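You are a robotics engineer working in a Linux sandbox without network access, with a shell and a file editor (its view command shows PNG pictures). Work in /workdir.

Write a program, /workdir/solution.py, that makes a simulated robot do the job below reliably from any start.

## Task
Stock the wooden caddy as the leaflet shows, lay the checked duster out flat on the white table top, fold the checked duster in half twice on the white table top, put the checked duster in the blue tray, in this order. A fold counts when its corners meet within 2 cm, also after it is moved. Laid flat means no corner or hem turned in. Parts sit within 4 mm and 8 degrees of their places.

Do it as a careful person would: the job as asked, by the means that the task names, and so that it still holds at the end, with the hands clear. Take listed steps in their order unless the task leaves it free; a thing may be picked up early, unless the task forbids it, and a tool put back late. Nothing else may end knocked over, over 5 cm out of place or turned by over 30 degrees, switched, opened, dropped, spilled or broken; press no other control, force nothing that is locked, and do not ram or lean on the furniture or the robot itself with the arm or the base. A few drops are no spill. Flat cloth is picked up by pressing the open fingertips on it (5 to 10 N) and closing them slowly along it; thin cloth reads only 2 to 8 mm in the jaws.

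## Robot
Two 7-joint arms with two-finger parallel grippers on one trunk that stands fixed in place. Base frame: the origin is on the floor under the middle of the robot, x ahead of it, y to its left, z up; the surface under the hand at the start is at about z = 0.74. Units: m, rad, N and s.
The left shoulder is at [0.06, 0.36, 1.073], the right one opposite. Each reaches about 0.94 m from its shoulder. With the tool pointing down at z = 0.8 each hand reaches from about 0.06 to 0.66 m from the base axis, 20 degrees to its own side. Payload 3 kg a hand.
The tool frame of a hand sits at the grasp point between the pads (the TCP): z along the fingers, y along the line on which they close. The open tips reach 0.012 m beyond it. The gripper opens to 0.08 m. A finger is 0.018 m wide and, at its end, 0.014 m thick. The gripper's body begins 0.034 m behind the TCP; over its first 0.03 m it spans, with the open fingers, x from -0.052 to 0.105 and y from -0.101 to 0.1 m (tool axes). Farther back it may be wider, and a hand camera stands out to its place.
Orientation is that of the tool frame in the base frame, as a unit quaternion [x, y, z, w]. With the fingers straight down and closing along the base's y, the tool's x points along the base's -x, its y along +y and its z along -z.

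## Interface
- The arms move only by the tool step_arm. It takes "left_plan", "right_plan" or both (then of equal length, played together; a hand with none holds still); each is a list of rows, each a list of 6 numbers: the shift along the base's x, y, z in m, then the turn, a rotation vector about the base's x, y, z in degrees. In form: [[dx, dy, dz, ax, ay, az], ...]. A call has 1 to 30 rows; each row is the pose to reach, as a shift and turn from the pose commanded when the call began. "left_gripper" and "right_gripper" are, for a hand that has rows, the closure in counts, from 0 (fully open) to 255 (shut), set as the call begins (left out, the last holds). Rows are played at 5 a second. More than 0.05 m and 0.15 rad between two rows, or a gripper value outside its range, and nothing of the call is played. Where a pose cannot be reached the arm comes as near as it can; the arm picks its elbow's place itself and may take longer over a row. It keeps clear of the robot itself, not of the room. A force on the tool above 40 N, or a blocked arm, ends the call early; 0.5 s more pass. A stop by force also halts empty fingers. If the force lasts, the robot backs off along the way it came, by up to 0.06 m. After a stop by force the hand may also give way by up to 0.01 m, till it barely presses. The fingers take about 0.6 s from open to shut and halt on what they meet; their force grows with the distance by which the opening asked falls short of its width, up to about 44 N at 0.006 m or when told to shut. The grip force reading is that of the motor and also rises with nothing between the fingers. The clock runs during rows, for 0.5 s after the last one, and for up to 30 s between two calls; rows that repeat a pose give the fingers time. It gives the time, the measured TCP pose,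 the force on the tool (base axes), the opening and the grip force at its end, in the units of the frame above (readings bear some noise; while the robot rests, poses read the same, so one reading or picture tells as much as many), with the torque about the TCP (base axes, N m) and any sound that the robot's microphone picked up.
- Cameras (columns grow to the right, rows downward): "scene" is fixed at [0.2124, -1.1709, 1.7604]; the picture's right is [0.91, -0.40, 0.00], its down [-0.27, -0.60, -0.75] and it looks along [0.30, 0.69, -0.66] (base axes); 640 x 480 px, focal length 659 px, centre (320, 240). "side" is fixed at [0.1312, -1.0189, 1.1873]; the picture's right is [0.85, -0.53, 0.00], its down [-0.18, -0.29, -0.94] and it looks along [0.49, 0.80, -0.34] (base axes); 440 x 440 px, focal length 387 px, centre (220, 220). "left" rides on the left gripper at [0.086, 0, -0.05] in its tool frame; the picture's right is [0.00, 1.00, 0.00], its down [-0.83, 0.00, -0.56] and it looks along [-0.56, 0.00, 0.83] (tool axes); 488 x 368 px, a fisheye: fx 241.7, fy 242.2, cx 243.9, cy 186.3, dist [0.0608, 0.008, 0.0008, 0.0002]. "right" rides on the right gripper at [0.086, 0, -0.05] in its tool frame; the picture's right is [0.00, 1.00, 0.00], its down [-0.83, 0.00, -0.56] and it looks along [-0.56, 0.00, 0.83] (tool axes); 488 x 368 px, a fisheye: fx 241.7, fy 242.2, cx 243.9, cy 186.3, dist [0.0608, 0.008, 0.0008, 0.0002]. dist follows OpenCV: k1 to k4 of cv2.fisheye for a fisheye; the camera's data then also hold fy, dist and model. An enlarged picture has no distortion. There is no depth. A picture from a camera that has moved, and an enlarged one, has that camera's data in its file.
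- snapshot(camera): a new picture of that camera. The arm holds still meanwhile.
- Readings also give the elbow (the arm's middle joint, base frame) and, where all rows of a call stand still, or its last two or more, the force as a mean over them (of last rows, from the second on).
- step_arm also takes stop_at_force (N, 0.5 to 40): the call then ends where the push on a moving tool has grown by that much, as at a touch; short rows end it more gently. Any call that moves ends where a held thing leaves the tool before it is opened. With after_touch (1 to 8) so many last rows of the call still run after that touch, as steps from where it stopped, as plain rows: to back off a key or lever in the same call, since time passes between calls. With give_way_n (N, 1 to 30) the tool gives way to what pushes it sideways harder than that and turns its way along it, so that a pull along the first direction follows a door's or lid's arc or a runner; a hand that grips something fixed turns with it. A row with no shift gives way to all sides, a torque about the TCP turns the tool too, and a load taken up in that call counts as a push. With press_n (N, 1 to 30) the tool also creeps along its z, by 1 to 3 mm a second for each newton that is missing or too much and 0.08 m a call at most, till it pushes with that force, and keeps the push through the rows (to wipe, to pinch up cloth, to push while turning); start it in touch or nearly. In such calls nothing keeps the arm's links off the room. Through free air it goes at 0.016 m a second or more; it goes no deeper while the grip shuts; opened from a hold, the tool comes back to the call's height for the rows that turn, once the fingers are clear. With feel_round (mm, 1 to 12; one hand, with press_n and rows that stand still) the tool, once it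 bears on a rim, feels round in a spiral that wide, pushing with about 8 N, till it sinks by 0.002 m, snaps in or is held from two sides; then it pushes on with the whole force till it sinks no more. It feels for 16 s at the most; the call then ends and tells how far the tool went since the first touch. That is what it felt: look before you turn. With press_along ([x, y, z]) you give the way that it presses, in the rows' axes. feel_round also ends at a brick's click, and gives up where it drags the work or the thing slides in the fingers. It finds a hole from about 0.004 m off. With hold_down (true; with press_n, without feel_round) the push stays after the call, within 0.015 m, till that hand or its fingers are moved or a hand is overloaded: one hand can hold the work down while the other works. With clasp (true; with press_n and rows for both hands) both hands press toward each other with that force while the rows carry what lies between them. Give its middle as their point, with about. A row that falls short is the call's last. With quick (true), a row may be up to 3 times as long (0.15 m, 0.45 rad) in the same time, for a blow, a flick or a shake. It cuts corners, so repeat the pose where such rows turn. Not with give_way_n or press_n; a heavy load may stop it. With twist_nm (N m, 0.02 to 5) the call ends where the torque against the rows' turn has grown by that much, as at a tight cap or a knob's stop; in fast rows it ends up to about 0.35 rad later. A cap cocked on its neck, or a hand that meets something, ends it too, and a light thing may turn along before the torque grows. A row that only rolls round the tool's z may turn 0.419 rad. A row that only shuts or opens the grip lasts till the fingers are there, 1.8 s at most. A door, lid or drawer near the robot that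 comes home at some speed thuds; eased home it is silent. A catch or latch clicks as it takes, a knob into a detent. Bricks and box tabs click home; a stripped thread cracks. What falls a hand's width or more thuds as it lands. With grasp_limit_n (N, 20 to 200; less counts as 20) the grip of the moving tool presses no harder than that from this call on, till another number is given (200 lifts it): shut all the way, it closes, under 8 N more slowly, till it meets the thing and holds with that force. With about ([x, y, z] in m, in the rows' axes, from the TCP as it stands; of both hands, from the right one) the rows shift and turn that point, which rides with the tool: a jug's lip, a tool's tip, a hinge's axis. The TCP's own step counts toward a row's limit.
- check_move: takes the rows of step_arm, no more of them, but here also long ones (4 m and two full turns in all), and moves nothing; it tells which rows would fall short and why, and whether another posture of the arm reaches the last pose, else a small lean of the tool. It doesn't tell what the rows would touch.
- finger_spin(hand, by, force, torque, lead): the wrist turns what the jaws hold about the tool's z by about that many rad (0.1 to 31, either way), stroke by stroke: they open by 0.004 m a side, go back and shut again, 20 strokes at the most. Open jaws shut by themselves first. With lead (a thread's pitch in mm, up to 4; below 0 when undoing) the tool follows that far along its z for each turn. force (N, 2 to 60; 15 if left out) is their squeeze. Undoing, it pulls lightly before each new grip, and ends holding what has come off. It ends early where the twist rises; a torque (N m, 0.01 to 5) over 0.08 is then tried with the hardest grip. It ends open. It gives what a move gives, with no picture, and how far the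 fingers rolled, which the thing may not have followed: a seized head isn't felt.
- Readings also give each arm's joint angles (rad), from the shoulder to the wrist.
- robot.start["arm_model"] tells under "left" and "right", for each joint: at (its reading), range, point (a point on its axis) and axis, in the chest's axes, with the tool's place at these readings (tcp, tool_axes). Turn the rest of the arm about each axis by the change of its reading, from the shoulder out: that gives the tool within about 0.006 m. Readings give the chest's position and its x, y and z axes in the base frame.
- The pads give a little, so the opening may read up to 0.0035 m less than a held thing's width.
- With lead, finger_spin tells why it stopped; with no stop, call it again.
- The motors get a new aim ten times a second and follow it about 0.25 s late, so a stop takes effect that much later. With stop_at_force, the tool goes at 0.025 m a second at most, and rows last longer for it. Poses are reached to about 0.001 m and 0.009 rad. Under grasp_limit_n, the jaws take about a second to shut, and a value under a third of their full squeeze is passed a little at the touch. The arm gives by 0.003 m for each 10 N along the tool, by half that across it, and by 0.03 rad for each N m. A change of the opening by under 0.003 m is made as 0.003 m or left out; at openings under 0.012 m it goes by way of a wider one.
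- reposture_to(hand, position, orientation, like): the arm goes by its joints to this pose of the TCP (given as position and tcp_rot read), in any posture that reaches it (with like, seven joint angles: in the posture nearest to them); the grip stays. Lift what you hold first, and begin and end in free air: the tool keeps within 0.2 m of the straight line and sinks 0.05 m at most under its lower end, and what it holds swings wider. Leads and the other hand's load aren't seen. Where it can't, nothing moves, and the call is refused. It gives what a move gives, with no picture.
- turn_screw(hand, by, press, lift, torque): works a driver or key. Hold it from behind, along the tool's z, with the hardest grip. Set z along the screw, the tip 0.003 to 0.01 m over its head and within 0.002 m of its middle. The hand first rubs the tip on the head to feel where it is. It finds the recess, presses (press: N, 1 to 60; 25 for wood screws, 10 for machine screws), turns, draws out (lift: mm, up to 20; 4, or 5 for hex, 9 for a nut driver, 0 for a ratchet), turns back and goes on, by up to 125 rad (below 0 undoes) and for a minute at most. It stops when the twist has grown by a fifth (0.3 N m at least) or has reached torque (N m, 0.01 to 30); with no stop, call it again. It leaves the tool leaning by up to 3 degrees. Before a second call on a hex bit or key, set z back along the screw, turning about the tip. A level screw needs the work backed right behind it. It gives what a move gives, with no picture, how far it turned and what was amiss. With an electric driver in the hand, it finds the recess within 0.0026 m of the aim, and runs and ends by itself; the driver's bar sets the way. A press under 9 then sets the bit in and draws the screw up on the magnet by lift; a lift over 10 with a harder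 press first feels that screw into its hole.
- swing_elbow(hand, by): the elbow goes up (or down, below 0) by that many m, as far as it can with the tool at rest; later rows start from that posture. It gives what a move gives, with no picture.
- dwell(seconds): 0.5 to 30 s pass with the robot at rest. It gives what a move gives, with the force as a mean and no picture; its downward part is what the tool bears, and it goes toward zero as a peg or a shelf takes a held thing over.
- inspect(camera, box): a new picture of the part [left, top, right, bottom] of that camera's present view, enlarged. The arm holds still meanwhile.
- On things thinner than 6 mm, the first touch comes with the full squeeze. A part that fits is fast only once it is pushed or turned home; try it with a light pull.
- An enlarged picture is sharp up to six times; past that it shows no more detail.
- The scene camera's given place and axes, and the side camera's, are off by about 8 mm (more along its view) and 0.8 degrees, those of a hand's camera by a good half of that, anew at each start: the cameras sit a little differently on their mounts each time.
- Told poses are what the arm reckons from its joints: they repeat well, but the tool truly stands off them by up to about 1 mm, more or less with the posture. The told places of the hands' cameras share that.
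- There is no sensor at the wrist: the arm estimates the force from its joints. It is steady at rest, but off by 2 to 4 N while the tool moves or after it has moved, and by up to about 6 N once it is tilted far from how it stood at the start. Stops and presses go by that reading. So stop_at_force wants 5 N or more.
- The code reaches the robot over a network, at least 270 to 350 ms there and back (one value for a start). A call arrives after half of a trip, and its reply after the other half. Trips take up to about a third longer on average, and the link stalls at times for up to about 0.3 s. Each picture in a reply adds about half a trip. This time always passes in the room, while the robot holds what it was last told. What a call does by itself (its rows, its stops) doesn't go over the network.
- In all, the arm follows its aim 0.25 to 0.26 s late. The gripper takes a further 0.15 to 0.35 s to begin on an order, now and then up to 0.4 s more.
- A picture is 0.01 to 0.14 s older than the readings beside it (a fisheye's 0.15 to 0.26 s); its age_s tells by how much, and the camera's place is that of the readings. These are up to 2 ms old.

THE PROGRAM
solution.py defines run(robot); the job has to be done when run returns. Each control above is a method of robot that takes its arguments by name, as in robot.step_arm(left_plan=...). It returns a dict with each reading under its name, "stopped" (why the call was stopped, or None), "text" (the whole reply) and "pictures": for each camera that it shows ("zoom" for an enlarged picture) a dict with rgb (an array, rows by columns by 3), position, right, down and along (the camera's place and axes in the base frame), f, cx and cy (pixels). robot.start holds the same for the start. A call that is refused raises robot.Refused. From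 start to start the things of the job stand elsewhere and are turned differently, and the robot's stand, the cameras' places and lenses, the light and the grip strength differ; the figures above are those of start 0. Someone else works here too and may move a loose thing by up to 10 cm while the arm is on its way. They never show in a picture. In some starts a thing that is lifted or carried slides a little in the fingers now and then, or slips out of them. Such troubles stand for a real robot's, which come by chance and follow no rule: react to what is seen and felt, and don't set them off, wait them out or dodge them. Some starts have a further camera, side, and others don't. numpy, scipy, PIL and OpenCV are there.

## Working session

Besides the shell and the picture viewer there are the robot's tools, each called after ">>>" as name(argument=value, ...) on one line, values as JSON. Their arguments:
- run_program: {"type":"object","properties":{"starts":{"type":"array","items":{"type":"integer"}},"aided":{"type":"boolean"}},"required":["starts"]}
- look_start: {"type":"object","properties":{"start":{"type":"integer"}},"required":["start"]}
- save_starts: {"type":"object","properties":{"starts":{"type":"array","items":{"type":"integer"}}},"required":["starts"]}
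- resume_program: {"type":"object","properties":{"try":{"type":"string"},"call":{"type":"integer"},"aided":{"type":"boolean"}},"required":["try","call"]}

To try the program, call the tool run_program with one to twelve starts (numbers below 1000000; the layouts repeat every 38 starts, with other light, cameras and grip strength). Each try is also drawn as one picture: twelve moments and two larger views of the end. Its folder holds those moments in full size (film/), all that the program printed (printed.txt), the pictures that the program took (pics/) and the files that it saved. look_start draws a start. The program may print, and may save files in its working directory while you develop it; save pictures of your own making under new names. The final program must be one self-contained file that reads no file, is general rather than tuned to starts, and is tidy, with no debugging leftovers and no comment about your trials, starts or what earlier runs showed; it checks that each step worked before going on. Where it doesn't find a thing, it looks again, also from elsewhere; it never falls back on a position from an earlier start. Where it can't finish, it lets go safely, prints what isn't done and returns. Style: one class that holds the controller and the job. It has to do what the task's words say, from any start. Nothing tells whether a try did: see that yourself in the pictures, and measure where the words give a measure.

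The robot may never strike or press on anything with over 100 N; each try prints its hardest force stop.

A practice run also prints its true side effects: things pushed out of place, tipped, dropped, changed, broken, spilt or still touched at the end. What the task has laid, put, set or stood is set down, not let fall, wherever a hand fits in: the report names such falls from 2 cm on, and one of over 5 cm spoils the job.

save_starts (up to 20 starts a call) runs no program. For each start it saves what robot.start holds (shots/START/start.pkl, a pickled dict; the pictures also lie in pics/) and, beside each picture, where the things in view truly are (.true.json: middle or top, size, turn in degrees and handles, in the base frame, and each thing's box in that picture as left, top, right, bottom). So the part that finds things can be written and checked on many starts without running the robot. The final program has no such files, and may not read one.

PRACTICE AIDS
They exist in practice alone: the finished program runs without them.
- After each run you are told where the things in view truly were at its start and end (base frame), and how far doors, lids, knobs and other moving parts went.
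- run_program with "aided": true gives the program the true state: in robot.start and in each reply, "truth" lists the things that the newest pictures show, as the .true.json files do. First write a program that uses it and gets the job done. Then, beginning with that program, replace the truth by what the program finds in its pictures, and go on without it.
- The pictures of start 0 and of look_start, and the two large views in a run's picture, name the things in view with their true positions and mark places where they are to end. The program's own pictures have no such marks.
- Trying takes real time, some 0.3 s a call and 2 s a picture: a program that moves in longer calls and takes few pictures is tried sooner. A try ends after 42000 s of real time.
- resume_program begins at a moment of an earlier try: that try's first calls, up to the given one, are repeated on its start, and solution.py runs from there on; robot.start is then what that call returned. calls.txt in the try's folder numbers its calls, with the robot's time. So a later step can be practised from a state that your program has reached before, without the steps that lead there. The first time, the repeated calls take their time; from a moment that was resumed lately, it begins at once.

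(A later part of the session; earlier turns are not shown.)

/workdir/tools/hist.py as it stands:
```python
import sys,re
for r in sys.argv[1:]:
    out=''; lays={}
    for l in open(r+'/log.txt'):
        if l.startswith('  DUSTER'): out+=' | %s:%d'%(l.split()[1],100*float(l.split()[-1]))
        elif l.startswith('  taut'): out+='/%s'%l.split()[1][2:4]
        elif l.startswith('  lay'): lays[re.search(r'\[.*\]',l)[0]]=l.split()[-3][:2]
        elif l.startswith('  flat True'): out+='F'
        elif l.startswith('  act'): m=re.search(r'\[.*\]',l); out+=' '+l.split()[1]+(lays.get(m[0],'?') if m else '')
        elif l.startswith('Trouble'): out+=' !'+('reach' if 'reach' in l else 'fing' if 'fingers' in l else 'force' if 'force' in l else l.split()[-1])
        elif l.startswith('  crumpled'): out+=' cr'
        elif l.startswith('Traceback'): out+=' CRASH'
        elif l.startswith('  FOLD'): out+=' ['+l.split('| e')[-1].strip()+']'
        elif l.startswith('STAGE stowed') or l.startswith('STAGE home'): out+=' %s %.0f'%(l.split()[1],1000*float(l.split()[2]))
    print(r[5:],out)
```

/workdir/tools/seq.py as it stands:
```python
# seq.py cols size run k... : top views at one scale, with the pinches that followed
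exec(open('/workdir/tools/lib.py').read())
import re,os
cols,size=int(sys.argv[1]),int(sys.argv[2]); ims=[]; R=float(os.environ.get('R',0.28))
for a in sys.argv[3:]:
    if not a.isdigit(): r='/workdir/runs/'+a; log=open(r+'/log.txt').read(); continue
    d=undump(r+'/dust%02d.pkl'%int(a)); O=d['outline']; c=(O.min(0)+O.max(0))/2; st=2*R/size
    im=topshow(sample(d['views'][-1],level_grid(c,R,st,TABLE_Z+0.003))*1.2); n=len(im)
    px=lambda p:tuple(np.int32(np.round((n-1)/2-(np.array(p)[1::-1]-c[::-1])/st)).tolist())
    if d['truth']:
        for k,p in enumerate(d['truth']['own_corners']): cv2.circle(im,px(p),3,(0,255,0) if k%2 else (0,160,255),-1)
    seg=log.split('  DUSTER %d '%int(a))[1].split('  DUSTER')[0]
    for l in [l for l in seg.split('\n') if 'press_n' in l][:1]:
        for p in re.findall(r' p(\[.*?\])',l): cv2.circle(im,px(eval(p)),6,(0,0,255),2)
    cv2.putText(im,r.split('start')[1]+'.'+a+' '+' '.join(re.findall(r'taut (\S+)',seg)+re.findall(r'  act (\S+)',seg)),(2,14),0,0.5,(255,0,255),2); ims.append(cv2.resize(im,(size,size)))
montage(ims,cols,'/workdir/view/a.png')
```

>>> run_program(starts=[24,26,27,28,29,30,31,32,33,34,35,36], aided=true)

```text
start 24: the program ran to its end; ended at 1424 s after 594 calls; force stops 0; side effects: none; picture: runs/080_start24/film.png
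truly, at the start (base frame, m): wooden caddy middle [0.745, 0.238, 0.78], turned -104.0 degrees; white sleeving spool middle [0.6, 0.47, 0.762], turned -107.0 degrees; red sleeving spool middle [0.593, 0.397, 0.762], turned 97.0 degrees; yellow sleeving spool middle [0.497, 0.114, 0.762], turned -103.0 degrees; green sleeving spool middle [0.46, 0.035, 0.762], turned 131.0 degrees; blue terminal pot middle [0.507, 0.504, 0.764], turned 47.0 degrees; red terminal pot middle [0.538, 0.04, 0.764], turned -47.0 degrees; yellow terminal pot middle [0.776, 0.442, 0.764], turned -95.0 degrees; amber tape roll middle [0.479, 0.389, 0.749], turned 1.0 degrees; amber tape roll middle [0.604, 0.292, 0.749], turned -124.0 degrees; amber tape roll middle [0.705, 0.432, 0.749], turned -95.0 degrees; checked duster middle [0.607, -0.167, 0.765], its own corners [[0.497, -0.13, 0.753], [0.585, -0.153, 0.741], [0.707, -0.253, 0.742], [0.524, -0.167, 0.749]], 22% lying open; white table top top [0.66, -0.17, 0.74], turned -101.0 degrees; tray top [0.58, -0.446, 0.744], turned -89.0 degrees; blue tray middle [0.58, -0.446, 0.757], turned -89.0 degrees
truly, at the end (base frame, m): wooden caddy middle [0.748, 0.23, 0.78], turned -107.0 degrees; white sleeving spool middle [0.809, 0.308, 0.78], turned 128.0 degrees; red sleeving spool middle [0.79, 0.249, 0.78], turned 83.0 degrees; yellow sleeving spool middle [0.772, 0.191, 0.78], turned -16.0 degrees; green sleeving spool middle [0.754, 0.132, 0.78], turned 137.0 degrees; blue terminal pot middle [0.749, 0.327, 0.77], turned -103.0 degrees; red terminal pot middle [0.732, 0.273, 0.77], turned -26.0 degrees; yellow terminal pot middle [0.715, 0.221, 0.77], turned 145.0 degrees; amber tape roll middle [0.691, 0.156, 0.786], turned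 -8.0 degrees; amber tape roll middle [0.692, 0.156, 0.767], turned -114.0 degrees; amber tape roll middle [0.693, 0.155, 0.805], turned 155.0 degrees; checked duster middle [0.509, -0.048, 0.751], its own corners [[0.57, -0.151, 0.741], [0.537, 0.07, 0.741], [0.494, -0.077, 0.746], [0.504, -0.215, 0.741]], 42% lying open; white table top top [0.66, -0.17, 0.74], turned -101.0 degrees; tray top [0.584, -0.446, 0.744], turned -90.0 degrees; blue tray middle [0.584, -0.446, 0.757], turned -90.0 degrees

start 26: the program ran to its end; ended at 825 s after 414 calls; force stops 0; side effects: none; picture: runs/080_start26/film.png
truly, at the start (base frame, m): wooden caddy middle [0.782, 0.559, 0.78], turned -95.0 degrees; white sleeving spool middle [0.588, 0.732, 0.762], turned 26.0 degrees; red sleeving spool middle [0.668, 0.803, 0.762], turned -114.0 degrees; yellow sleeving spool middle [0.482, 0.417, 0.762], turned 78.0 degrees; green sleeving spool middle [0.528, 0.502, 0.762], turned 34.0 degrees; blue terminal pot middle [0.717, 0.329, 0.764], turned -19.0 degrees; red terminal pot middle [0.627, 0.43, 0.764], turned -148.0 degrees; yellow terminal pot middle [0.796, 0.754, 0.764], turned 120.0 degrees; amber tape roll middle [0.679, 0.724, 0.749], turned 13.0 degrees; amber tape roll middle [0.645, 0.518, 0.749], turned -144.0 degrees; amber tape roll middle [0.51, 0.61, 0.749], turned 90.0 degrees; checked duster middle [0.609, 0.156, 0.765], its own corners [[0.53, 0.277, 0.744], [0.603, 0.167, 0.741], [0.688, 0.049, 0.741], [0.545, 0.156, 0.773]], 17% lying open; white table top top [0.718, 0.175, 0.74], turned -97.0 degrees; tray top [0.595, -0.086, 0.744], turned -105.0 degrees; blue tray middle [0.595, -0.086, 0.757], turned -105.0 degrees
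truly, at the end (base frame, m): wooden caddy middle [0.784, 0.559, 0.78], turned -95.0 degrees; white sleeving spool middle [0.828, 0.649, 0.78], turned -74.0 degrees; red sleeving spool middle [0.822, 0.586, 0.78], turned 126.0 degrees; yellow sleeving spool middle [0.817, 0.524, 0.78], turned 138.0 degrees; green sleeving spool middle [0.811, 0.462, 0.78], turned 24.0 degrees; blue terminal pot middle [0.764, 0.654, 0.77], turned 87.0 degrees; red terminal pot middle [0.76, 0.597, 0.77], turned -158.0 degrees; yellow terminal pot middle [0.755, 0.542, 0.77], turned 77.0 degrees; amber tape roll middle [0.744, 0.472, 0.805], turned -6.0 degrees; amber tape roll middle [0.744, 0.473, 0.767], turned -153.0 degrees; amber tape roll middle [0.744, 0.473, 0.786], turned 80.0 degrees; checked duster middle [0.588, -0.087, 0.749], its own corners [[0.522, 0.02, 0.745], [0.537, 0.027, 0.748], [0.535, 0.027, 0.75], [0.542, 0.024, 0.746]], 25% lying open; white table top top [0.718, 0.175, 0.74], turned -97.0 degrees; tray top [0.595, -0.088, 0.744], turned -105.0 degrees

start 27: the program ran to its end; ended at 1315 s after 571 calls; force stops 1, the hardest at 40 N; side effects: none; picture: runs/080_start27/film.png
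truly, at the start (base frame, m): wooden caddy middle [0.587, 0.651, 0.78], turned -92.0 degrees; white sleeving spool middle [0.384, 0.587, 0.762], turned -143.0 degrees; red sleeving spool middle [0.547, 0.883, 0.762], turned 137.0 degrees; yellow sleeving spool middle [0.56, 0.394, 0.762], turned -38.0 degrees; green sleeving spool middle [0.41, 0.507, 0.762], turned 175.0 degrees; blue terminal pot middle [0.469, 0.359, 0.764], turned -94.0 degrees; red terminal pot middle [0.333, 0.43, 0.764], turned 128.0 degrees; yellow terminal pot middle [0.637, 0.85, 0.764], turned 167.0 degrees; amber tape roll middle [0.351, 0.684, 0.749], turned 53.0 degrees; amber tape roll middle [0.439, 0.669, 0.749], turned -78.0 degrees; amber tape roll middle [0.373, 0.782, 0.749], turned -77.0 degrees; checked duster middle [0.618, 0.264, 0.769], its own corners [[0.507, 0.338, 0.745], [0.609, 0.275, 0.741], [0.702, 0.213, 0.741], [0.583, 0.271, 0.807]], 15% lying open; white table top top [0.713, 0.261, 0.74], turned -78.0 degrees; tray top [0.76, -0.068, 0.744], turned -99.0 degrees; blue tray middle [0.76, -0.068, 0.757], turned -99.0 degrees
truly, at the end (base frame, m): wooden caddy middle [0.588, 0.65, 0.78], turned -92.0 degrees; white sleeving spool middle [0.627, 0.742, 0.78], turned -153.0 degrees; red sleeving spool middle [0.625, 0.681, 0.78], turned 167.0 degrees; yellow sleeving spool middle [0.622, 0.617, 0.78], turned -18.0 degrees; green sleeving spool middle [0.62, 0.557, 0.78], turned -165.0 degrees; blue terminal pot middle [0.563, 0.744, 0.77], turned -73.0 degrees; red terminal pot middle [0.561, 0.687, 0.77], turned 128.0 degrees; yellow terminal pot middle [0.56, 0.632, 0.77], turned 156.0 degrees; amber tape roll middle [0.554, 0.564, 0.786], turned 33.0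 degrees; amber tape roll middle [0.554, 0.563, 0.767], turned -103.0 degrees; amber tape roll middle [0.554, 0.563, 0.805], turned -107.0 degrees; checked duster middle [0.695, 0.052, 0.745], its own corners [[0.656, -0.05, 0.759], [0.671, -0.069, 0.746], [0.641, -0.072, 0.741], [0.657, -0.046, 0.756]], 29% lying open; white table top top [0.713, 0.261, 0.74], turned -78.0 degrees; tray top [0.68, -0.298, 0.744], turned -78.0 degrees

start 28: the program ran to its end; ended at 1317 s after 558 calls; force stops 0; side effects: none; picture: runs/080_start28/film.png
truly, at the start (base frame, m): wooden caddy middle [0.797, 0.234, 0.78], turned -95.0 degrees; white sleeving spool middle [0.56, 0.446, 0.762], turned 137.0 degrees; red sleeving spool middle [0.546, 0.248, 0.762], turned 112.0 degrees; yellow sleeving spool middle [0.67, 0.145, 0.762], turned -74.0 degrees; green sleeving spool middle [0.581, 0.015, 0.762], turned 87.0 degrees; blue terminal pot middle [0.661, 0.25, 0.764], turned -7.0 degrees; red terminal pot middle [0.781, 0.419, 0.764], turned -110.0 degrees; yellow terminal pot middle [0.702, 0.452, 0.764], turned -26.0 degrees; amber tape roll middle [0.636, 0.532, 0.749], turned 58.0 degrees; amber tape roll middle [0.671, 0.332, 0.749], turned 114.0 degrees; amber tape roll middle [0.823, 0.494, 0.749], turned 65.0 degrees; checked duster middle [0.736, -0.156, 0.763], its own corners [[0.637, -0.079, 0.748], [0.728, -0.135, 0.741], [0.858, -0.167, 0.742], [0.676, -0.251, 0.741]], 22% lying open; white table top top [0.798, -0.106, 0.74], turned -94.0 degrees; tray top [0.627, -0.416, 0.744], turned -85.0 degrees; blue tray middle [0.627, -0.416, 0.757], turned -85.0 degrees
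truly, at the end (base frame, m): wooden caddy middle [0.796, 0.232, 0.78], turned -94.0 degrees; white sleeving spool middle [0.839, 0.321, 0.78], turned 127.0 degrees; red sleeving spool middle [0.834, 0.261, 0.78], turned 123.0 degrees; yellow sleeving spool middle [0.83, 0.198, 0.78], turned -104.0 degrees; green sleeving spool middle [0.825, 0.136, 0.78], turned 87.0 degrees; blue terminal pot middle [0.776, 0.326, 0.77], turned 84.0 degrees; red terminal pot middle [0.771, 0.27, 0.77], turned -120.0 degrees; yellow terminal pot middle [0.766, 0.215, 0.77], turned -126.0 degrees; amber tape roll middle [0.759, 0.145, 0.786], turned 18.0 degrees; amber tape roll middle [0.758, 0.146, 0.767], turned 104.0 degrees; amber tape roll middle [0.759, 0.147, 0.805], turned -45.0 degrees; checked duster middle [0.606, -0.12, 0.746], its own corners [[0.724, 0.026, 0.75], [0.473, 0.005, 0.756], [0.592, -0.023, 0.742], [0.771, -0.182, 0.741]], 55% lying open; white table top top [0.798, -0.106, 0.74], turned -94.0 degrees; tray top [0.606, -0.634, 0.744], turned -95.0 degrees

start 29: the program ran to its end; ended at 1409 s after 605 calls; force stops 1, the hardest at 46 N; side effects: none; picture: runs/080_start29/film.png
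truly, at the start (base frame, m): wooden caddy middle [0.654, 0.132, 0.78], turned 63.0 degrees; white sleeving spool middle [0.386, 0.458, 0.762], turned 150.0 degrees; red sleeving spool middle [0.48, 0.312, 0.762], turned -6.0 degrees; yellow sleeving spool middle [0.498, 0.036, 0.762], turned -3.0 degrees; green sleeving spool middle [0.399, 0.309, 0.762], turned -48.0 degrees; blue terminal pot middle [0.564, 0.35, 0.764], turned -170.0 degrees; red terminal pot middle [0.43, 0.159, 0.764], turned 74.0 degrees; yellow terminal pot middle [0.719, 0.464, 0.764], turned 107.0 degrees; amber tape roll middle [0.534, 0.438, 0.749], turned -30.0 degrees; amber tape roll middle [0.671, 0.38, 0.749], turned 87.0 degrees; amber tape roll middle [0.491, 0.237, 0.749], turned -84.0 degrees; checked duster middle [0.574, -0.249, 0.767], its own corners [[0.449, -0.168, 0.745], [0.561, -0.239, 0.741], [0.658, -0.321, 0.741], [0.51, -0.252, 0.783]], 18% lying open; white table top top [0.661, -0.172, 0.74], turned -94.0 degrees; tray top [0.559, -0.495, 0.744], turned -84.0 degrees; caddy leaflet middle [0.9, 0.234, 0.873], turned -95.0 degrees
truly, at the end (base frame, m): wooden caddy middle [0.652, 0.133, 0.78], turned 64.0 degrees; white sleeving spool middle [0.579, 0.066, 0.78], turned 100.0 degrees; red sleeving spool middle [0.606, 0.121, 0.78], turned -26.0 degrees; yellow sleeving spool middle [0.634, 0.177, 0.78], turned 38.0 degrees; green sleeving spool middle [0.66, 0.232, 0.78], turned -37.0 degrees; blue terminal pot middle [0.637, 0.036, 0.77], turned 80.0 degrees; red terminal pot middle [0.661, 0.086, 0.77], turned 144.0 degrees; yellow terminal pot middle [0.685, 0.138, 0.77], turned 157.0 degrees; amber tape roll middle [0.719, 0.198, 0.805], turned -20.0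 degrees; amber tape roll middle [0.72, 0.199, 0.786], turned 67.0 degrees; amber tape roll middle [0.72, 0.198, 0.767], turned -84.0 degrees; checked duster middle [0.645, -0.339, 0.75], its own corners [[0.671, -0.24, 0.741], [0.447, -0.231, 0.741], [0.697, -0.394, 0.742], [0.79, -0.528, 0.743]], 46% lying open; white table top top [0.661, -0.172, 0.74], turned -94.0 degrees; tray top [0.476, -0.701, 0.744], turned -94.0 degrees

start 30: the program ran to its end; ended at 1489 s after 620 calls; force stops 0; side effects: none; picture: runs/080_start30/film.png
truly, at the start (base frame, m): wooden caddy middle [0.712, 0.196, 0.78], turned -99.0 degrees; white sleeving spool middle [0.508, 0.311, 0.762], turned 16.0 degrees; red sleeving spool middle [0.634, 0.367, 0.762], turned -96.0 degrees; yellow sleeving spool middle [0.476, 0.107, 0.762], turned 85.0 degrees; green sleeving spool middle [0.598, 0.042, 0.762], turned 140.0 degrees; blue terminal pot middle [0.829, 0.23, 0.764], turned 28.0 degrees; red terminal pot middle [0.45, -0.012, 0.764], turned 47.0 degrees; yellow terminal pot middle [0.848, 0.346, 0.764], turned 109.0 degrees; amber tape roll middle [0.54, 0.4, 0.749], turned -132.0 degrees; amber tape roll middle [0.594, 0.188, 0.749], turned -115.0 degrees; amber tape roll middle [0.727, 0.382, 0.749], turned 16.0 degrees; checked duster middle [0.575, -0.242, 0.77], its own corners [[0.498, -0.126, 0.746], [0.584, -0.233, 0.741], [0.617, -0.325, 0.741], [0.548, -0.196, 0.822]], 14% lying open; white table top top [0.694, -0.214, 0.74], turned -99.0 degrees; tray top [0.597, -0.512, 0.744], turned -129.0 degrees; blue tray middle [0.597, -0.512, 0.757], turned -129.0 degrees; caddy leaflet middle [0.968, 0.2, 0.873], turned -101.0 degrees
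truly, at the end (base frame, m): wooden caddy middle [0.711, 0.194, 0.78], turned -101.0 degrees; white sleeving spool middle [0.764, 0.278, 0.78], turned 14.0 degrees; red sleeving spool middle [0.752, 0.218, 0.78], turned -108.0 degrees; yellow sleeving spool middle [0.74, 0.158, 0.78], turned 112.0 degrees; green sleeving spool middle [0.728, 0.097, 0.78], turned 166.0 degrees; blue terminal pot middle [0.702, 0.29, 0.77], turned 9.0 degrees; red terminal pot middle [0.691, 0.236, 0.77], turned 69.0 degrees; yellow terminal pot middle [0.681, 0.181, 0.77], turned 26.0 degrees; amber tape roll middle [0.662, 0.113, 0.786], turned -165.0 degrees; amber tape roll middle [0.663, 0.114, 0.767], turned -115.0 degrees; amber tape roll middle [0.664, 0.114, 0.805], turned -69.0 degrees; checked duster middle [0.649, -0.159, 0.742], its own corners [[0.469, -0.285, 0.741], [0.734, -0.324, 0.767], [0.786, 0.014, 0.762], [0.538, 0.069, 0.745]], 84% lying open; white table top top [0.694, -0.214, 0.74], turned -99.0 degrees; tray top [0.6, -0.512, 0.744], turned -128.0 degrees; blue tray middle [0.6, -0.512, 0.757], turned -128.0 degrees

start 31: the program ran to its end; ended at 1104 s after 515 calls; force stops 1, the hardest at 53 N; side effects: none; picture: runs/080_start31/film.png
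truly, at the start (base frame, m): wooden caddy middle [0.656, 0.221, 0.78], turned -89.0 degrees; white sleeving spool middle [0.529, 0.233, 0.762], turned 47.0 degrees; red sleeving spool middle [0.466, 0.352, 0.762], turned 154.0 degrees; yellow sleeving spool middle [0.58, -0.039, 0.762], turned -110.0 degrees; green sleeving spool middle [0.426, 0.237, 0.762], turned -36.0 degrees; blue terminal pot middle [0.612, 0.44, 0.764], turned -14.0 degrees; red terminal pot middle [0.386, 0.163, 0.764], turned 37.0 degrees; yellow terminal pot middle [0.466, 0.528, 0.764], turned -24.0 degrees; amber tape roll middle [0.541, 0.494, 0.749], turned -8.0 degrees; amber tape roll middle [0.688, 0.467, 0.749], turned 96.0 degrees; amber tape roll middle [0.777, 0.474, 0.749], turned 157.0 degrees; checked duster middle [0.552, -0.142, 0.773], its own corners [[0.427, -0.084, 0.741], [0.53, -0.147, 0.741], [0.635, -0.197, 0.741], [0.543, -0.17, 0.741]], 14% lying open; white table top top [0.656, -0.132, 0.74], turned -95.0 degrees; tray top [0.491, -0.487, 0.744], turned -104.0 degrees; caddy leaflet middle [0.905, 0.186, 0.873], turned -91.0 degrees; blue tray middle [0.491, -0.487, 0.757], turned -104.0 degrees
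truly, at the end (base frame, m): wooden caddy middle [0.66, 0.217, 0.78], turned -94.0 degrees; white sleeving spool middle [0.702, 0.306, 0.78], turned 94.0 degrees; red sleeving spool middle [0.697, 0.244, 0.78], turned 139.0 degrees; yellow sleeving spool middle [0.692, 0.184, 0.78], turned -95.0 degrees; green sleeving spool middle [0.688, 0.122, 0.78], turned -51.0 degrees; blue terminal pot middle [0.638, 0.311, 0.77], turned -126.0 degrees; red terminal pot middle [0.635, 0.256, 0.77], turned 136.0 degrees; yellow terminal pot middle [0.63, 0.2, 0.77], turned -144.0 degrees; amber tape roll middle [0.622, 0.132, 0.767], turned -48.0 degrees; amber tape roll middle [0.622, 0.133, 0.786], turned -34.0 degrees; amber tape roll middle [0.621, 0.131, 0.805], turned 117.0 degrees; checked duster middle [0.365, -0.168, 0.722], its own corners [[0.446, -0.353, 0.741], [0.282, -0.362, 0.631], [0.311, 0.05, 0.643], [0.466, 0.012, 0.741]], 56% lying open; white table top top [0.656, -0.132, 0.74], turned -95.0 degrees; tray top [0.491, -0.487, 0.744], turned -104.0 degrees; blue tray middle [0.491, -0.487, 0.757], turned -104.0 degrees

start 32: the program ran to its end; ended at 789 s after 391 calls; force stops 0; side effects: none; picture: runs/080_start32/film.png
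truly, at the start (base frame, m): wooden caddy middle [0.64, 0.45, 0.78], turned -86.0 degrees; white sleeving spool middle [0.468, 0.61, 0.762], turned 83.0 degrees; red sleeving spool middle [0.773, 0.376, 0.762], turned -53.0 degrees; yellow sleeving spool middle [0.511, 0.198, 0.762], turned -170.0 degrees; green sleeving spool middle [0.608, 0.199, 0.762], turned 118.0 degrees; blue terminal pot middle [0.59, 0.104, 0.764], turned -149.0 degrees; red terminal pot middle [0.432, 0.342, 0.764], turned -58.0 degrees; yellow terminal pot middle [0.53, 0.63, 0.764], turned 173.0 degrees; amber tape roll middle [0.392, 0.579, 0.749], turned 118.0 degrees; amber tape roll middle [0.459, 0.438, 0.749], turned 66.0 degrees; amber tape roll middle [0.478, 0.53, 0.749], turned 3.0 degrees; checked duster middle [0.659, 0.006, 0.766], its own corners [[0.556, 0.092, 0.741], [0.645, 0.007, 0.741], [0.748, -0.075, 0.741], [0.702, -0.104, 0.769]], 16% lying open; white table top top [0.743, 0.008, 0.74], turned -86.0 degrees; tray top [0.687, -0.297, 0.744], turned -104.0 degrees; blue tray middle [0.687, -0.297, 0.757], turned -104.0 degrees
truly, at the end (base frame, m): wooden caddy middle [0.638, 0.451, 0.78], turned -83.0 degrees; white sleeving spool middle [0.66, 0.548, 0.78], turned 60.0 degrees; red sleeving spool middle [0.669, 0.487, 0.78], turned -90.0 degrees; yellow sleeving spool middle [0.677, 0.426, 0.78], turned 163.0 degrees; green sleeving spool middle [0.685, 0.364, 0.78], turned 141.0 degrees; blue terminal pot middle [0.598, 0.539, 0.77], turned -148.0 degrees; red terminal pot middle [0.606, 0.485, 0.77], turned 52.0 degrees; yellow terminal pot middle [0.613, 0.429, 0.77], turned 74.0 degrees; amber tape roll middle [0.619, 0.36, 0.805], turned 18.0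 degrees; amber tape roll middle [0.619, 0.361, 0.767], turned 56.0 degrees; amber tape roll middle [0.619, 0.36, 0.786], turned -6.0 degrees; checked duster middle [0.669, -0.298, 0.748], its own corners [[0.577, -0.381, 0.745], [0.59, -0.383, 0.751], [0.575, -0.376, 0.747], [0.576, -0.378, 0.746]], 25% lying open; white table top top [0.743, 0.008, 0.74], turned -86.0 degrees; tray top [0.688, -0.295, 0.744], turned -105.0 degrees

start 33: the program ran to its end; ended at 1462 s after 621 calls; force stops 3, the hardest at 41 N; side effects: none; picture: runs/080_start33/film.png
truly, at the start (base frame, m): wooden caddy middle [0.8, 0.222, 0.78], turned -91.0 degrees; white sleeving spool middle [0.544, 0.383, 0.762], turned 92.0 degrees; red sleeving spool middle [0.648, 0.508, 0.762], turned -36.0 degrees; yellow sleeving spool middle [0.569, 0.168, 0.762], turned 69.0 degrees; green sleeving spool middle [0.684, 0.183, 0.762], turned 86.0 degrees; blue terminal pot middle [0.651, 0.024, 0.764], turned 128.0 degrees; red terminal pot middle [0.525, 0.557, 0.764], turned 35.0 degrees; yellow terminal pot middle [0.825, 0.428, 0.764], turned -33.0 degrees; amber tape roll middle [0.641, 0.397, 0.749], turned -88.0 degrees; amber tape roll middle [0.644, 0.28, 0.749], turned 179.0 degrees; amber tape roll middle [0.752, 0.436, 0.749], turned -89.0 degrees; checked duster middle [0.768, -0.082, 0.769], its own corners [[0.643, -0.056, 0.743], [0.755, -0.091, 0.741], [0.876, -0.093, 0.741], [0.726, -0.157, 0.742]], 17% lying open; white table top top [0.829, -0.072, 0.74], turned -90.0 degrees; tray top [0.704, -0.358, 0.744], turned -84.0 degrees; blue tray middle [0.704, -0.358, 0.757], turned -84.0 degrees
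truly, at the end (base frame, m): wooden caddy middle [0.801, 0.221, 0.78], turned -90.0 degrees; white sleeving spool middle [0.838, 0.314, 0.78], turned 83.0 degrees; red sleeving spool middle [0.837, 0.252, 0.78], turned -55.0 degrees; yellow sleeving spool middle [0.837, 0.19, 0.78], turned 10.0 degrees; green sleeving spool middle [0.836, 0.128, 0.78], turned 67.0 degrees; blue terminal pot middle [0.775, 0.314, 0.77], turned 159.0 degrees; red terminal pot middle [0.774, 0.257, 0.77], turned -104.0 degrees; yellow terminal pot middle [0.774, 0.202, 0.77], turned -12.0 degrees; amber tape roll middle [0.77, 0.132, 0.805], turned -103.0 degrees; amber tape roll middle [0.77, 0.134, 0.767], turned 170.0 degrees; amber tape roll middle [0.769, 0.131, 0.786], turned -124.0 degrees; checked duster middle [0.716, -0.172, 0.742], its own corners [[0.513, -0.009, 0.741], [0.51, -0.32, 0.743], [0.922, -0.333, 0.748], [0.916, -0.024, 0.743]], 97% lying open; white table top top [0.829, -0.072, 0.74], turned -90.0 degrees; tray top [0.678, -0.613, 0.744], turned -90.0 degrees

start 34: the program ran to its end; ended at 1347 s after 581 calls; force stops 0; side effects: sk cloth on the floor; picture: runs/080_start34/film.png
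truly, at the start (base frame, m): wooden caddy middle [0.583, 0.498, 0.78], turned -84.0 degrees; white sleeving spool middle [0.422, 0.678, 0.762], turned 2.0 degrees; red sleeving spool middle [0.338, 0.407, 0.762], turned 130.0 degrees; yellow sleeving spool middle [0.523, 0.293, 0.762], turned 134.0 degrees; green sleeving spool middle [0.435, 0.422, 0.762], turned 30.0 degrees; blue terminal pot middle [0.426, 0.219, 0.764], turned 130.0 degrees; red terminal pot middle [0.356, 0.329, 0.764], turned -94.0 degrees; yellow terminal pot middle [0.347, 0.612, 0.764], turned -7.0 degrees; amber tape roll middle [0.303, 0.492, 0.749], turned 161.0 degrees; amber tape roll middle [0.389, 0.544, 0.749], turned -90.0 degrees; amber tape roll middle [0.62, 0.704, 0.749], turned -160.0 degrees; checked duster middle [0.631, 0.011, 0.766], its own corners [[0.51, 0.058, 0.741], [0.594, 0.01, 0.741], [0.739, -0.057, 0.741], [0.566, -0.049, 0.743]], 21% lying open; white table top top [0.691, 0.121, 0.74], turned -77.0 degrees; tray top [0.722, -0.334, 0.744], turned -72.0 degrees
truly, at the end (base frame, m): wooden caddy middle [0.585, 0.494, 0.78], turned -88.0 degrees; white sleeving spool middle [0.617, 0.587, 0.78], turned -21.0 degrees; red sleeving spool middle [0.619, 0.526, 0.78], turned 116.0 degrees; yellow sleeving spool middle [0.621, 0.465, 0.78], turned 100.0 degrees; green sleeving spool middle [0.623, 0.404, 0.78], turned 7.0 degrees; blue terminal pot middle [0.553, 0.586, 0.77], turned -171.0 degrees; red terminal pot middle [0.555, 0.531, 0.77], turned 27.0 degrees; yellow terminal pot middle [0.557, 0.474, 0.77], turned -65.0 degrees; amber tape roll middle [0.556, 0.404, 0.767], turned 131.0 degrees; amber tape roll middle [0.556, 0.404, 0.786], turned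 -110.0 degrees; amber tape roll middle [0.556, 0.404, 0.805], turned -168.0 degrees; checked duster middle [0.297, -0.06, 0.007], its own corners [[0.352, 0.119, 0.001], [0.408, -0.142, 0.001], [0.395, -0.191, 0.001], [0.335, 0.094, 0.011]], 36% lying open; white table top top [0.691, 0.121, 0.74], turned -77.0 degrees; tray top [0.726, -0.337, 0.744], turned -73.0 degrees; blue tray middle [0.726, -0.337, 0.757], turned -73.0 degrees

start 35: the program ran to its end; ended at 1414 s after 591 calls; force stops 0; side effects: none; picture: runs/080_start35/film.png
truly, at the start (base frame, m): wooden caddy middle [0.653, 0.343, 0.78], turned 107.0 degrees; white sleeving spool middle [0.554, 0.648, 0.762], turned -8.0 degrees; red sleeving spool middle [0.465, 0.441, 0.762], turned 138.0 degrees; yellow sleeving spool middle [0.55, 0.151, 0.762], turned 105.0 degrees; green sleeving spool middle [0.498, 0.235, 0.762], turned -121.0 degrees; blue terminal pot middle [0.41, 0.207, 0.764], turned 93.0 degrees; red terminal pot middle [0.459, 0.528, 0.764], turned 160.0 degrees; yellow terminal pot middle [0.619, 0.702, 0.764], turned -175.0 degrees; amber tape roll middle [0.348, 0.489, 0.749], turned -72.0 degrees; amber tape roll middle [0.474, 0.35, 0.749], turned 85.0 degrees; amber tape roll middle [0.358, 0.581, 0.749], turned 163.0 degrees; checked duster middle [0.681, -0.048, 0.768], its own corners [[0.563, -0.006, 0.749], [0.667, -0.053, 0.741], [0.786, -0.074, 0.741], [0.629, -0.118, 0.746]], 17% lying open; white table top top [0.752, 0.06, 0.74], turned -78.0 degrees; tray top [0.701, -0.379, 0.744], turned -95.0 degrees; caddy leaflet middle [0.851, 0.487, 0.873], turned -69.0 degrees
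truly, at the end (base frame, m): wooden caddy middle [0.651, 0.343, 0.78], turned 108.0 degrees; white sleeving spool middle [0.645, 0.243, 0.78], turned -28.0 degrees; red sleeving spool middle [0.627, 0.303, 0.78], turned 118.0 degrees; yellow sleeving spool middle [0.607, 0.363, 0.78], turned 85.0 degrees; green sleeving spool middle [0.588, 0.42, 0.78], turned -111.0 degrees; blue terminal pot middle [0.707, 0.262, 0.77], turned 14.0 degrees; red terminal pot middle [0.689, 0.316, 0.77], turned -150.0 degrees; yellow terminal pot middle [0.671, 0.37, 0.77], turned -135.0 degrees; amber tape roll middle [0.654, 0.437, 0.786], turned -91.0 degrees; amber tape roll middle [0.654, 0.436, 0.767], turned 95.0 degrees; amber tape roll middle [0.654, 0.435, 0.805], turned 133.0 degrees; checked duster middle [0.528, -0.104, 0.733], its own corners [[0.72, -0.274, 0.743], [0.472, -0.325, 0.676], [0.39, 0.073, 0.676], [0.629, 0.128, 0.741]], 82% lying open; white table top top [0.752, 0.06, 0.74], turned -78.0 degrees; tray top [0.722, -0.499, 0.744], turned -78.0 degrees

start 36: the program ran to its end; ended at 1301 s after 555 calls; force stops 0; side effects: none; picture: runs/080_start36/film.png
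truly, at the start (base frame, m): wooden caddy middle [0.524, 0.586, 0.78], turned -80.0 degrees; white sleeving spool middle [0.29, 0.568, 0.762], turned 12.0 degrees; red sleeving spool middle [0.619, 0.653, 0.762], turned 105.0 degrees; yellow sleeving spool middle [0.464, 0.369, 0.762], turned -92.0 degrees; green sleeving spool middle [0.564, 0.361, 0.762], turned 143.0 degrees; blue terminal pot middle [0.326, 0.469, 0.764], turned 124.0 degrees; red terminal pot middle [0.373, 0.572, 0.764], turned 175.0 degrees; yellow terminal pot middle [0.34, 0.634, 0.764], turned 173.0 degrees; amber tape roll middle [0.294, 0.713, 0.749], turned 153.0 degrees; amber tape roll middle [0.474, 0.279, 0.749], turned 67.0 degrees; amber tape roll middle [0.429, 0.752, 0.749], turned -175.0 degrees; checked duster middle [0.538, 0.12, 0.77], its own corners [[0.413, 0.137, 0.745], [0.528, 0.117, 0.741], [0.637, 0.133, 0.741], [0.482, 0.077, 0.741]], 17% lying open; white table top top [0.663, 0.178, 0.74], turned -78.0 degrees; tray top [0.62, -0.163, 0.744], turned -103.0 degrees; blue tray middle [0.62, -0.163, 0.757], turned -103.0 degrees
truly, at the end (base frame, m): wooden caddy middle [0.527, 0.583, 0.78], turned -81.0 degrees; white sleeving spool middle [0.546, 0.68, 0.78], turned -29.0 degrees; red sleeving spool middle [0.557, 0.62, 0.78], turned 64.0 degrees; yellow sleeving spool middle [0.566, 0.559, 0.78], turned -133.0 degrees; green sleeving spool middle [0.578, 0.498, 0.78], turned 141.0 degrees; blue terminal pot middle [0.485, 0.67, 0.77], turned 174.0 degrees; red terminal pot middle [0.492, 0.615, 0.77], turned 154.0 degrees; yellow terminal pot middle [0.502, 0.56, 0.77], turned 162.0 degrees; amber tape roll middle [0.51, 0.492, 0.786], turned 33.0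 degrees; amber tape roll middle [0.51, 0.491, 0.767], turned 116.0 degrees; amber tape roll middle [0.51, 0.492, 0.805], turned 145.0 degrees; checked duster middle [0.58, 0.047, 0.747], its own corners [[0.385, 0.108, 0.741], [0.635, 0.175, 0.759], [0.756, -0.071, 0.77], [0.492, -0.019, 0.741]], 46% lying open; white table top top [0.663, 0.178, 0.74], turned -78.0 degrees; tray top [0.621, -0.162, 0.744], turned -103.0 degrees; blue tray middle [0.621, -0.162, 0.757], turned -103.0 degrees
```

```bash
cd /workdir; python3 tools/hist.py runs/080_*
```

```text
080_start24  | 1:22 tr | 2:41 H1.0on/43 | 3:47 H1.3in/16 | 4:88 H1.7in/29 | 5:83 H1.3in !fing | 6:83 H0.9in !fing | 7:81 H2.3in/26 | 8:83 H2.0in/16 | 9:76 H2.2in/17 | 10:83 H2.3in/27 | 11:87 H2.5in/27 | 12:82 W2.6ou !fing | 13:14 tr | 14:36 tr | 15:47 H0.6in !fing | 16:47 tr | 17:42 H0.7in !fing | 18:44 tr | 19:42 H0.6in !fing | 20:43 tr CRASH
080_start26  !one !one | 1:18 tr | 2:32 H1.0in/42 | 3:56 H2.1in/23 | 4:83 W2.8ou/24 | 5:86 sl | 6:99F [0,-5 1,-5 max 319] | 7:51 [-11,12 3,6 max 19] | 8:26 | 9:26 | 10:26 stowed 19 | 11:25 CRASH
080_start27  !fing | 1:15 tr | 2:35 tr | 3:42 H1.0in/48 | 4:46 H1.3in/16 | 5:78 W2.8ou/33 | 6:66 sl | 7:89 W2.8ou/24 | 8:85 sl | 9:100F [0,-2 0,-2 max 318] | 10:51 [7,17 22,15 max 35] | 11:27 !meet | 12:27 tr | 13:45 H0.9in/35 | 14:65 H2.4in/24 | 15:88 W3.0ou/35 | 16:82 sl | 17:100F [11,8 0,9 max 323] | 18:51 [8,-11 -20,-30 max 42] | 19:27 !meet | 20:27 H1.4in/17 | 21:28 H0.8in !fing | 22:28 tr !fing | 23:28 H0.8in !fing | 24:28
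080_start28  | 1:22 tr | 2:42 H1.0in/44 | 3:56 H0.8in/35 | 4:89 W3.1ou/35 | 5:77 sl | 6:100F [0,4 0,3 max 320] | 7:51 [34,-26 5,-10 max 47] | 8:28 !meet | 9:28 H2.0on/16 | 10:32 tr !fing | 11:31 tr | 12:24 tr !fing | 13:24 tr | 14:22 tr | 15:35 H1.2in/46 | 16:51 H0.6in/34 | 17:85 W3.0ou/35 | 18:81 sl | 19:99F [0,0 -12,-11 max 314] | 20:51 [4,-1 -5,6 max 20] | 21:26 !reach | 22:26 H2.0on/16 | 23:26 H1.8on/16 | 24:55
080_start29  | 1:18 tr | 2:37 H0.9in/42 | 3:46 H0.8in/32 | 4:82 W3.1ou/34 | 5:77 sl | 6:100F !reach | 7:51 W2.8ou/25 | 8:35 tr | 9:24 H0.8on/29 | 10:41 H1.5on/20 | 11:53 H0.8on/16 | 12:90 H1.5on/16 | 13:75 H2.2on/21 | 14:84 W2.8ou/25 | 15:82 sl | 16:99F !reach | 17:50 W2.8ou/26 !force | 18:37 tr | 19:33 tr !fing | 20:33 tr | 21:49 H0.9in !fing | 22:48 tr | 23:45 H0.9in !fing | 24:46
080_start30  | 1:17 tr | 2:37 H0.9in/41 | 3:56 H1.3in/16 | 4:88 H1.1in/25 | 5:82 H2.4in/30 | 6:81 H1.9in/28 | 7:82 H2.4in/29 | 8:83 H1.3in/26 | 9:83 H2.5in/27 | 10:83 H2.5in/27 | 11:83 H2.5in/27 | 12:83 H2.5in/27 | 13:84 H2.5in/27 | 14:83 H2.5in/27 | 15:83 H2.5in/27 | 16:84 H2.5in/27 | 17:83 H2.5in/27 | 18:84 H2.5in/27 | 19:83 H2.5in/27 | 20:83 H1.3in/26 CRASH
080_start31  !fing | 1:14 tr | 2:27 H0.9in/41 | 3:53 H1.0in/35 | 4:84 W3.1ou/34 | 5:77 W3.1ou !fing | 6:80 sl | 7:99 sl | 8:99 W3.1ou/35 !force | 9:75 W3.1ou/35 | 10:66 tr !fing | 11:64 tr !fing | 12:64 H0.7on !way | 13:64 H0.7on !way | 14:64 H0.7on !way | 15:64 H0.7on !way | 16:64 H0.7on !way | 17:64 H0.7on !way | 18:64 H0.7on !way | 19:64 H0.7on !way | 20:64 H0.7on !way CRASH
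080_start32  !seat | 1:16 H1.1in/28 | 2:46 H2.4in/30 | 3:82 W3.1ou/34 | 4:82 sl | 5:100F [0,-4 0,-7 max 321] | 6:51 [-13,-8 0,-8 max 17] | 7:26 | 8:26 | 9:25 stowed 17 | 10:25 home 17
080_start33  !fing | 1:17 tr | 2:39 H1.1in/49 | 3:50 H0.8in/31 | 4:44 tr | 5:35 H1.2in/46 | 6:48 H0.9in/35 | 7:79 W3.1ou/35 | 8:77 sl | 9:99F [-3,-5 0,-4 max 319] | 10:50 [-15,10 -7,5 max 24] | 11:27 !reach | 12:27 tr | 13:41 H0.8in/40 | 14:37 H0.9on/48 !force | 15:43 tr | 16:34 H1.2in/49 | 17:42 H0.8on/33 | 18:34 H1.2in/44 | 19:46 H0.9on/31 | 20:45 H1.1in/42 | 21:54 W2.6ou/25 | 22:72 sl | 23:96 sl | 24:97
080_start34  | 1:21 tr | 2:32 H1.0in/39 | 3:48 H0.9in/21 | 4:70 H2.3in/27 | 5:81 H2.0in/16 | 6:91 W2.8ou/24 | 7:84 sl | 8:99F [1,-4 0,-3 max 317] | 9:51 [8,16 19,16 max 35] | 10:26 !meet | 11:26 H2.0in !fing | 12:15 tr | 13:25 tr | 14:33 H0.9in/39 | 15:46 H0.8in/19 | 16:82 W2.8ou/24 | 17:82 sl | 18:99F [-2,17 -15,16 max 329] | 19:51 !meet | 20:51 W2.8ou/25 CRASH
080_start35  | 1:17 tr | 2:39 H0.7in/41 | 3:50 H1.5in/21 | 4:84 W2.8ou/24 | 5:85 sl | 6:100F [0,-3 1,-3 max 318] | 7:51 [0,18 -1,10 max 34] | 8:28 !meet | 9:28 tr | 10:37 H1.0in/42 | 11:53 H1.6in/16 | 12:91 W2.8ou/25 | 13:84 sl | 14:100F [1,7 0,3 max 321] | 15:51 cr | 16:50 [-4,-8 -18,-10 max 25] | 17:27 !meet | 18:27 tr | 19:39 H0.9in/43 | 20:37 H1.0in/33 | 21:78 H2.5in/27 | 22:80 H2.5in/26 | 23:88 W3.0ou/34 | 24:82
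080_start36  | 1:17 tr | 2:33 H1.0in/47 | 3:52 H2.0in/23 | 4:69 H2.3in/27 | 5:81 H2.5in/26 | 6:81 H2.5in/27 | 7:83 H2.5in/26 | 8:82 H2.5in/27 | 9:84 H2.5in/27 | 10:84 H2.5in/27 | 11:84 H2.5in/27 | 12:83 H2.5in/27 | 13:84 H2.5in/27 | 14:83 H2.5in/27 | 15:85 H2.5in/27 | 16:82 H2.5in/27 | 17:83 H2.5in/27 | 18:83 H2.5in/27 | 19:84 H2.5in/27 | 20:83 H2.5in/27 CRASH
```

```bash
cd /workdir; grep -h "FOLD\|excess" runs/080_*/log.txt | cut -c1-170; for s in 26 34; do tail -12 runs/080_start$s/log.txt | cut -c1-220; done
```

```text
  FOLD s48 p8 | s -4,-9 0,-7 | p -4,-8 -4,-4 w2,2 | h 1,-6 1,-4 | l 0,-5 2,-5 | e 0,-5 1,-5 max 319
  excess [7.0249 4.0789 5.3174 3.2678]
  FOLD s80 p8 | s -7,5 3,3 | p -9,8 2,6 w4,4 | h -13,12 -1,11 | l -11,12 6,7 | e -11,12 3,6 max 19
  excess [ 4.8838  3.6799  4.8646 15.4413]
  excess [ 5.464   3.6797  4.9305 13.9117]
  excess [4.0586 4.3259 4.2147 2.4192]
  excess [ 2.3996  4.5785 16.1901  6.5581]
  FOLD s48 p8 | s 5,-3 4,-1 | p 1,-3 -3,0 w3,3 | h 2,-7 0,2 | l 0,-2 0,-2 | e 0,-2 0,-2 max 318
  excess [5.2339 3.9589 7.1274 5.0925]
  FOLD s80 p8 | s 0,0 4,0 | p 5,17 19,20 w5,4 | h 2,10 17,8 | l 12,18 25,16 | e 7,17 22,15 max 35
  excess [17.3671 24.9188 -4.548  -9.5854]
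  FOLD s48 p8 | s 2,5 -6,6 | p 21,17 -4,19 w3,3 | h 15,10 -1,11 | l 12,8 0,9 | e 11,8 0,9 max 323
  excess [11.6426  2.9655  8.5797  1.7257]
  FOLD s80 p8 | s 8,0 -9,-12 | p 3,-12 -7,-21 w4,4 | h 9,-9 -24,-33 | l 10,-12 -23,-29 | e 8,-11 -20,-30 max 42
  excess [12.9564 28.9945  2.9015  3.6014]
  FOLD s48 p8 | s 2,3 -3,7 | p 1,1 0,5 w2,3 | h 0,2 0,4 | l 0,5 0,3 | e 0,4 0,3 max 320
  excess [7.3065 5.6701 7.0287 2.6596]
  FOLD s80 p8 | s 2,2 -6,2 | p 12,-13 2,-12 w4,4 | h 28,-26 -1,-9 | l 38,-28 9,-13 | e 34,-26 5,-10 max 47
  excess [ 6.5154  4.8556  0.731  40.0539]
  FOLD s48 p8 | s 2,-2 -6,-12 | p 0,-5 -3,-15 w2,3 | h -4,-6 -7,-6 | l -1,0 -9,-11 | e 0,0 -12,-11 max 314
  excess [6.0705 4.2224 5.0517 1.8404]
  FOLD s80 p8 | s 5,9 -7,1 | p 1,13 -12,6 w4,4 | h 2,9 -13,9 | l 6,-1 -7,6 | e 4,-1 -5,6 max 20
  excess [1.3954 3.0091 3.6448 7.8269]
  FOLD s48 p8 | s -1,-2 0,-2 | p 1,0 -3,-1 w3,2 | h -1,-6 0,-3 | l 0,-4 1,-6 | e 0,-4 0,-7 max 321
  excess [7.5751 4.56   6.2027 3.964 ]
  FOLD s80 p8 | s -9,3 3,4 | p -24,-1 -1,3 w4,4 | h -14,-3 0,-4 | l -14,-8 0,-8 | e -13,-8 0,-8 max 17
  excess [10.907   7.1646 -0.257   8.8567]
  excess [10.575   6.7592  0.0151  6.6131]
  excess [ 5.0077  0.0795 -2.3238 -3.5184]
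  excess [ 4.1787  1.2971 -2.4824 -1.6656]
  FOLD s48 p8 | s 5,-6 3,-6 | p 2,-9 1,-8 w3,3 | h 1,-3 0,-6 | l 0,-5 0,-3 | e -3,-5 0,-4 max 319
  excess [4.6906 2.5673 3.5014 2.6424]
  FOLD s80 p8 | s -8,4 0,3 | p -13,8 -5,8 w4,5 | h -20,10 -4,9 | l -15,9 1,4 | e -15,10 -7,5 max 24
  excess [ 6.6469  1.4239  1.9909 15.172 ]
  FOLD s48 p8 | s 2,-1 4,-6 | p -2,-7 2,-7 w3,3 | h 3,-7 1,-2 | l 1,-3 1,-3 | e 1,-4 0,-3 max 317
  excess [7.0919 2.6517 3.6978 3.7693]
  FOLD s80 p8 | s 0,4 7,4 | p 5,13 17,13 w5,4 | h 3,11 17,7 | l 12,16 21,17 | e 8,16 19,16 max 35
  excess [17.4546 19.9487 -3.7117 -6.3959]
  FOLD s48 p8 | s -1,9 0,4 | p -3,20 -26,18 w3,3 | h 0,13 -17,15 | l 0,18 -15,17 | e -2,17 -15,16 max 329
  excess [21.2143 -1.0683  7.2897  3.7187]
  FOLD s48 p8 | s 0,-8 3,-8 | p -2,-9 0,-6 w3,3 | h 0,-6 0,-4 | l 0,-3 1,-3 | e 0,-3 1,-3 max 318
  excess [7.6252 4.2029 5.2273 4.8568]
  FOLD s80 p8 | s -3,1 3,2 | p 1,16 7,16 w5,4 | h 0,11 6,4 | l 5,11 1,6 | e 0,18 -1,10 max 34
  excess [20.2077 20.9698  1.2538  6.7715]
  FOLD s48 p8 | s 7,10 6,2 | p 0,9 1,5 w3,3 | h 1,6 0,4 | l 2,7 1,3 | e 1,7 0,3 max 321
  excess [8.8575 3.1218 6.0736 4.8267]
  crumpled   FOLD s80 p8 | s 4,0 -7,-1 | p 0,-13 -12,-17 w7,4
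  FOLD s80 p8 | s 8,0 -6,-3 | p 1,-6 -14,-11 w4,5 | h -2,-10 -16,-10 | l 1,-14 -15,-12 | e -4,-8 -18,-10 max 25
  excess [ 9.604  23.2564  4.4404 -5.3802]
  DUSTER 11 [[0.522, 0.02], [0.537, 0.027], [0.535, 0.027], [0.542, 0.024]] adj [17.  3.  9. 20.] 0.77 0.25
  excess [ 2.3996  4.5785 16.1901  6.5581]
Traceback (most recent call last):
  File "solution.py", line 2372, in run
    job.tidy_duster()
    ~~~~~~~~~~~~~~~^^
  File "solution.py", line 2252, in tidy_duster
    self.see_folded(DUSTER_HALF / 2)
    ~~~~~~~~~~~~~~~^^^^^^^^^^^^^^^^^
  File "solution.py", line 2141, in see_folded
    raise RuntimeError("its corners do not meet")
RuntimeError: its corners do not meet
    job.tidy_duster()
    ~~~~~~~~~~~~~~~^^
  File "solution.py", line 2249, in tidy_duster
    self.put_duster_away(home)
    ~~~~~~~~~~~~~~~~~~~~^^^^^^
  File "solution.py", line 2229, in put_duster_away
    corners = self.lay_flat()
  File "solution.py", line 2075, in lay_flat
    outline = self.see_duster()
  File "solution.py", line 1785, in see_duster
    raise RuntimeError("the duster was not found")
RuntimeError: the duster was not found
```

```bash
cd /workdir && python3 tools/seq.py 6 250 080_start30 4 5 6 7 9 10 080_start36 5 6 7 080_start24 4 5 7 11 12 15 17 080_start31 5 7 8 9 10 080_start29 7 080_start34 20 080_start33 24
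```

```text
(no output)
```

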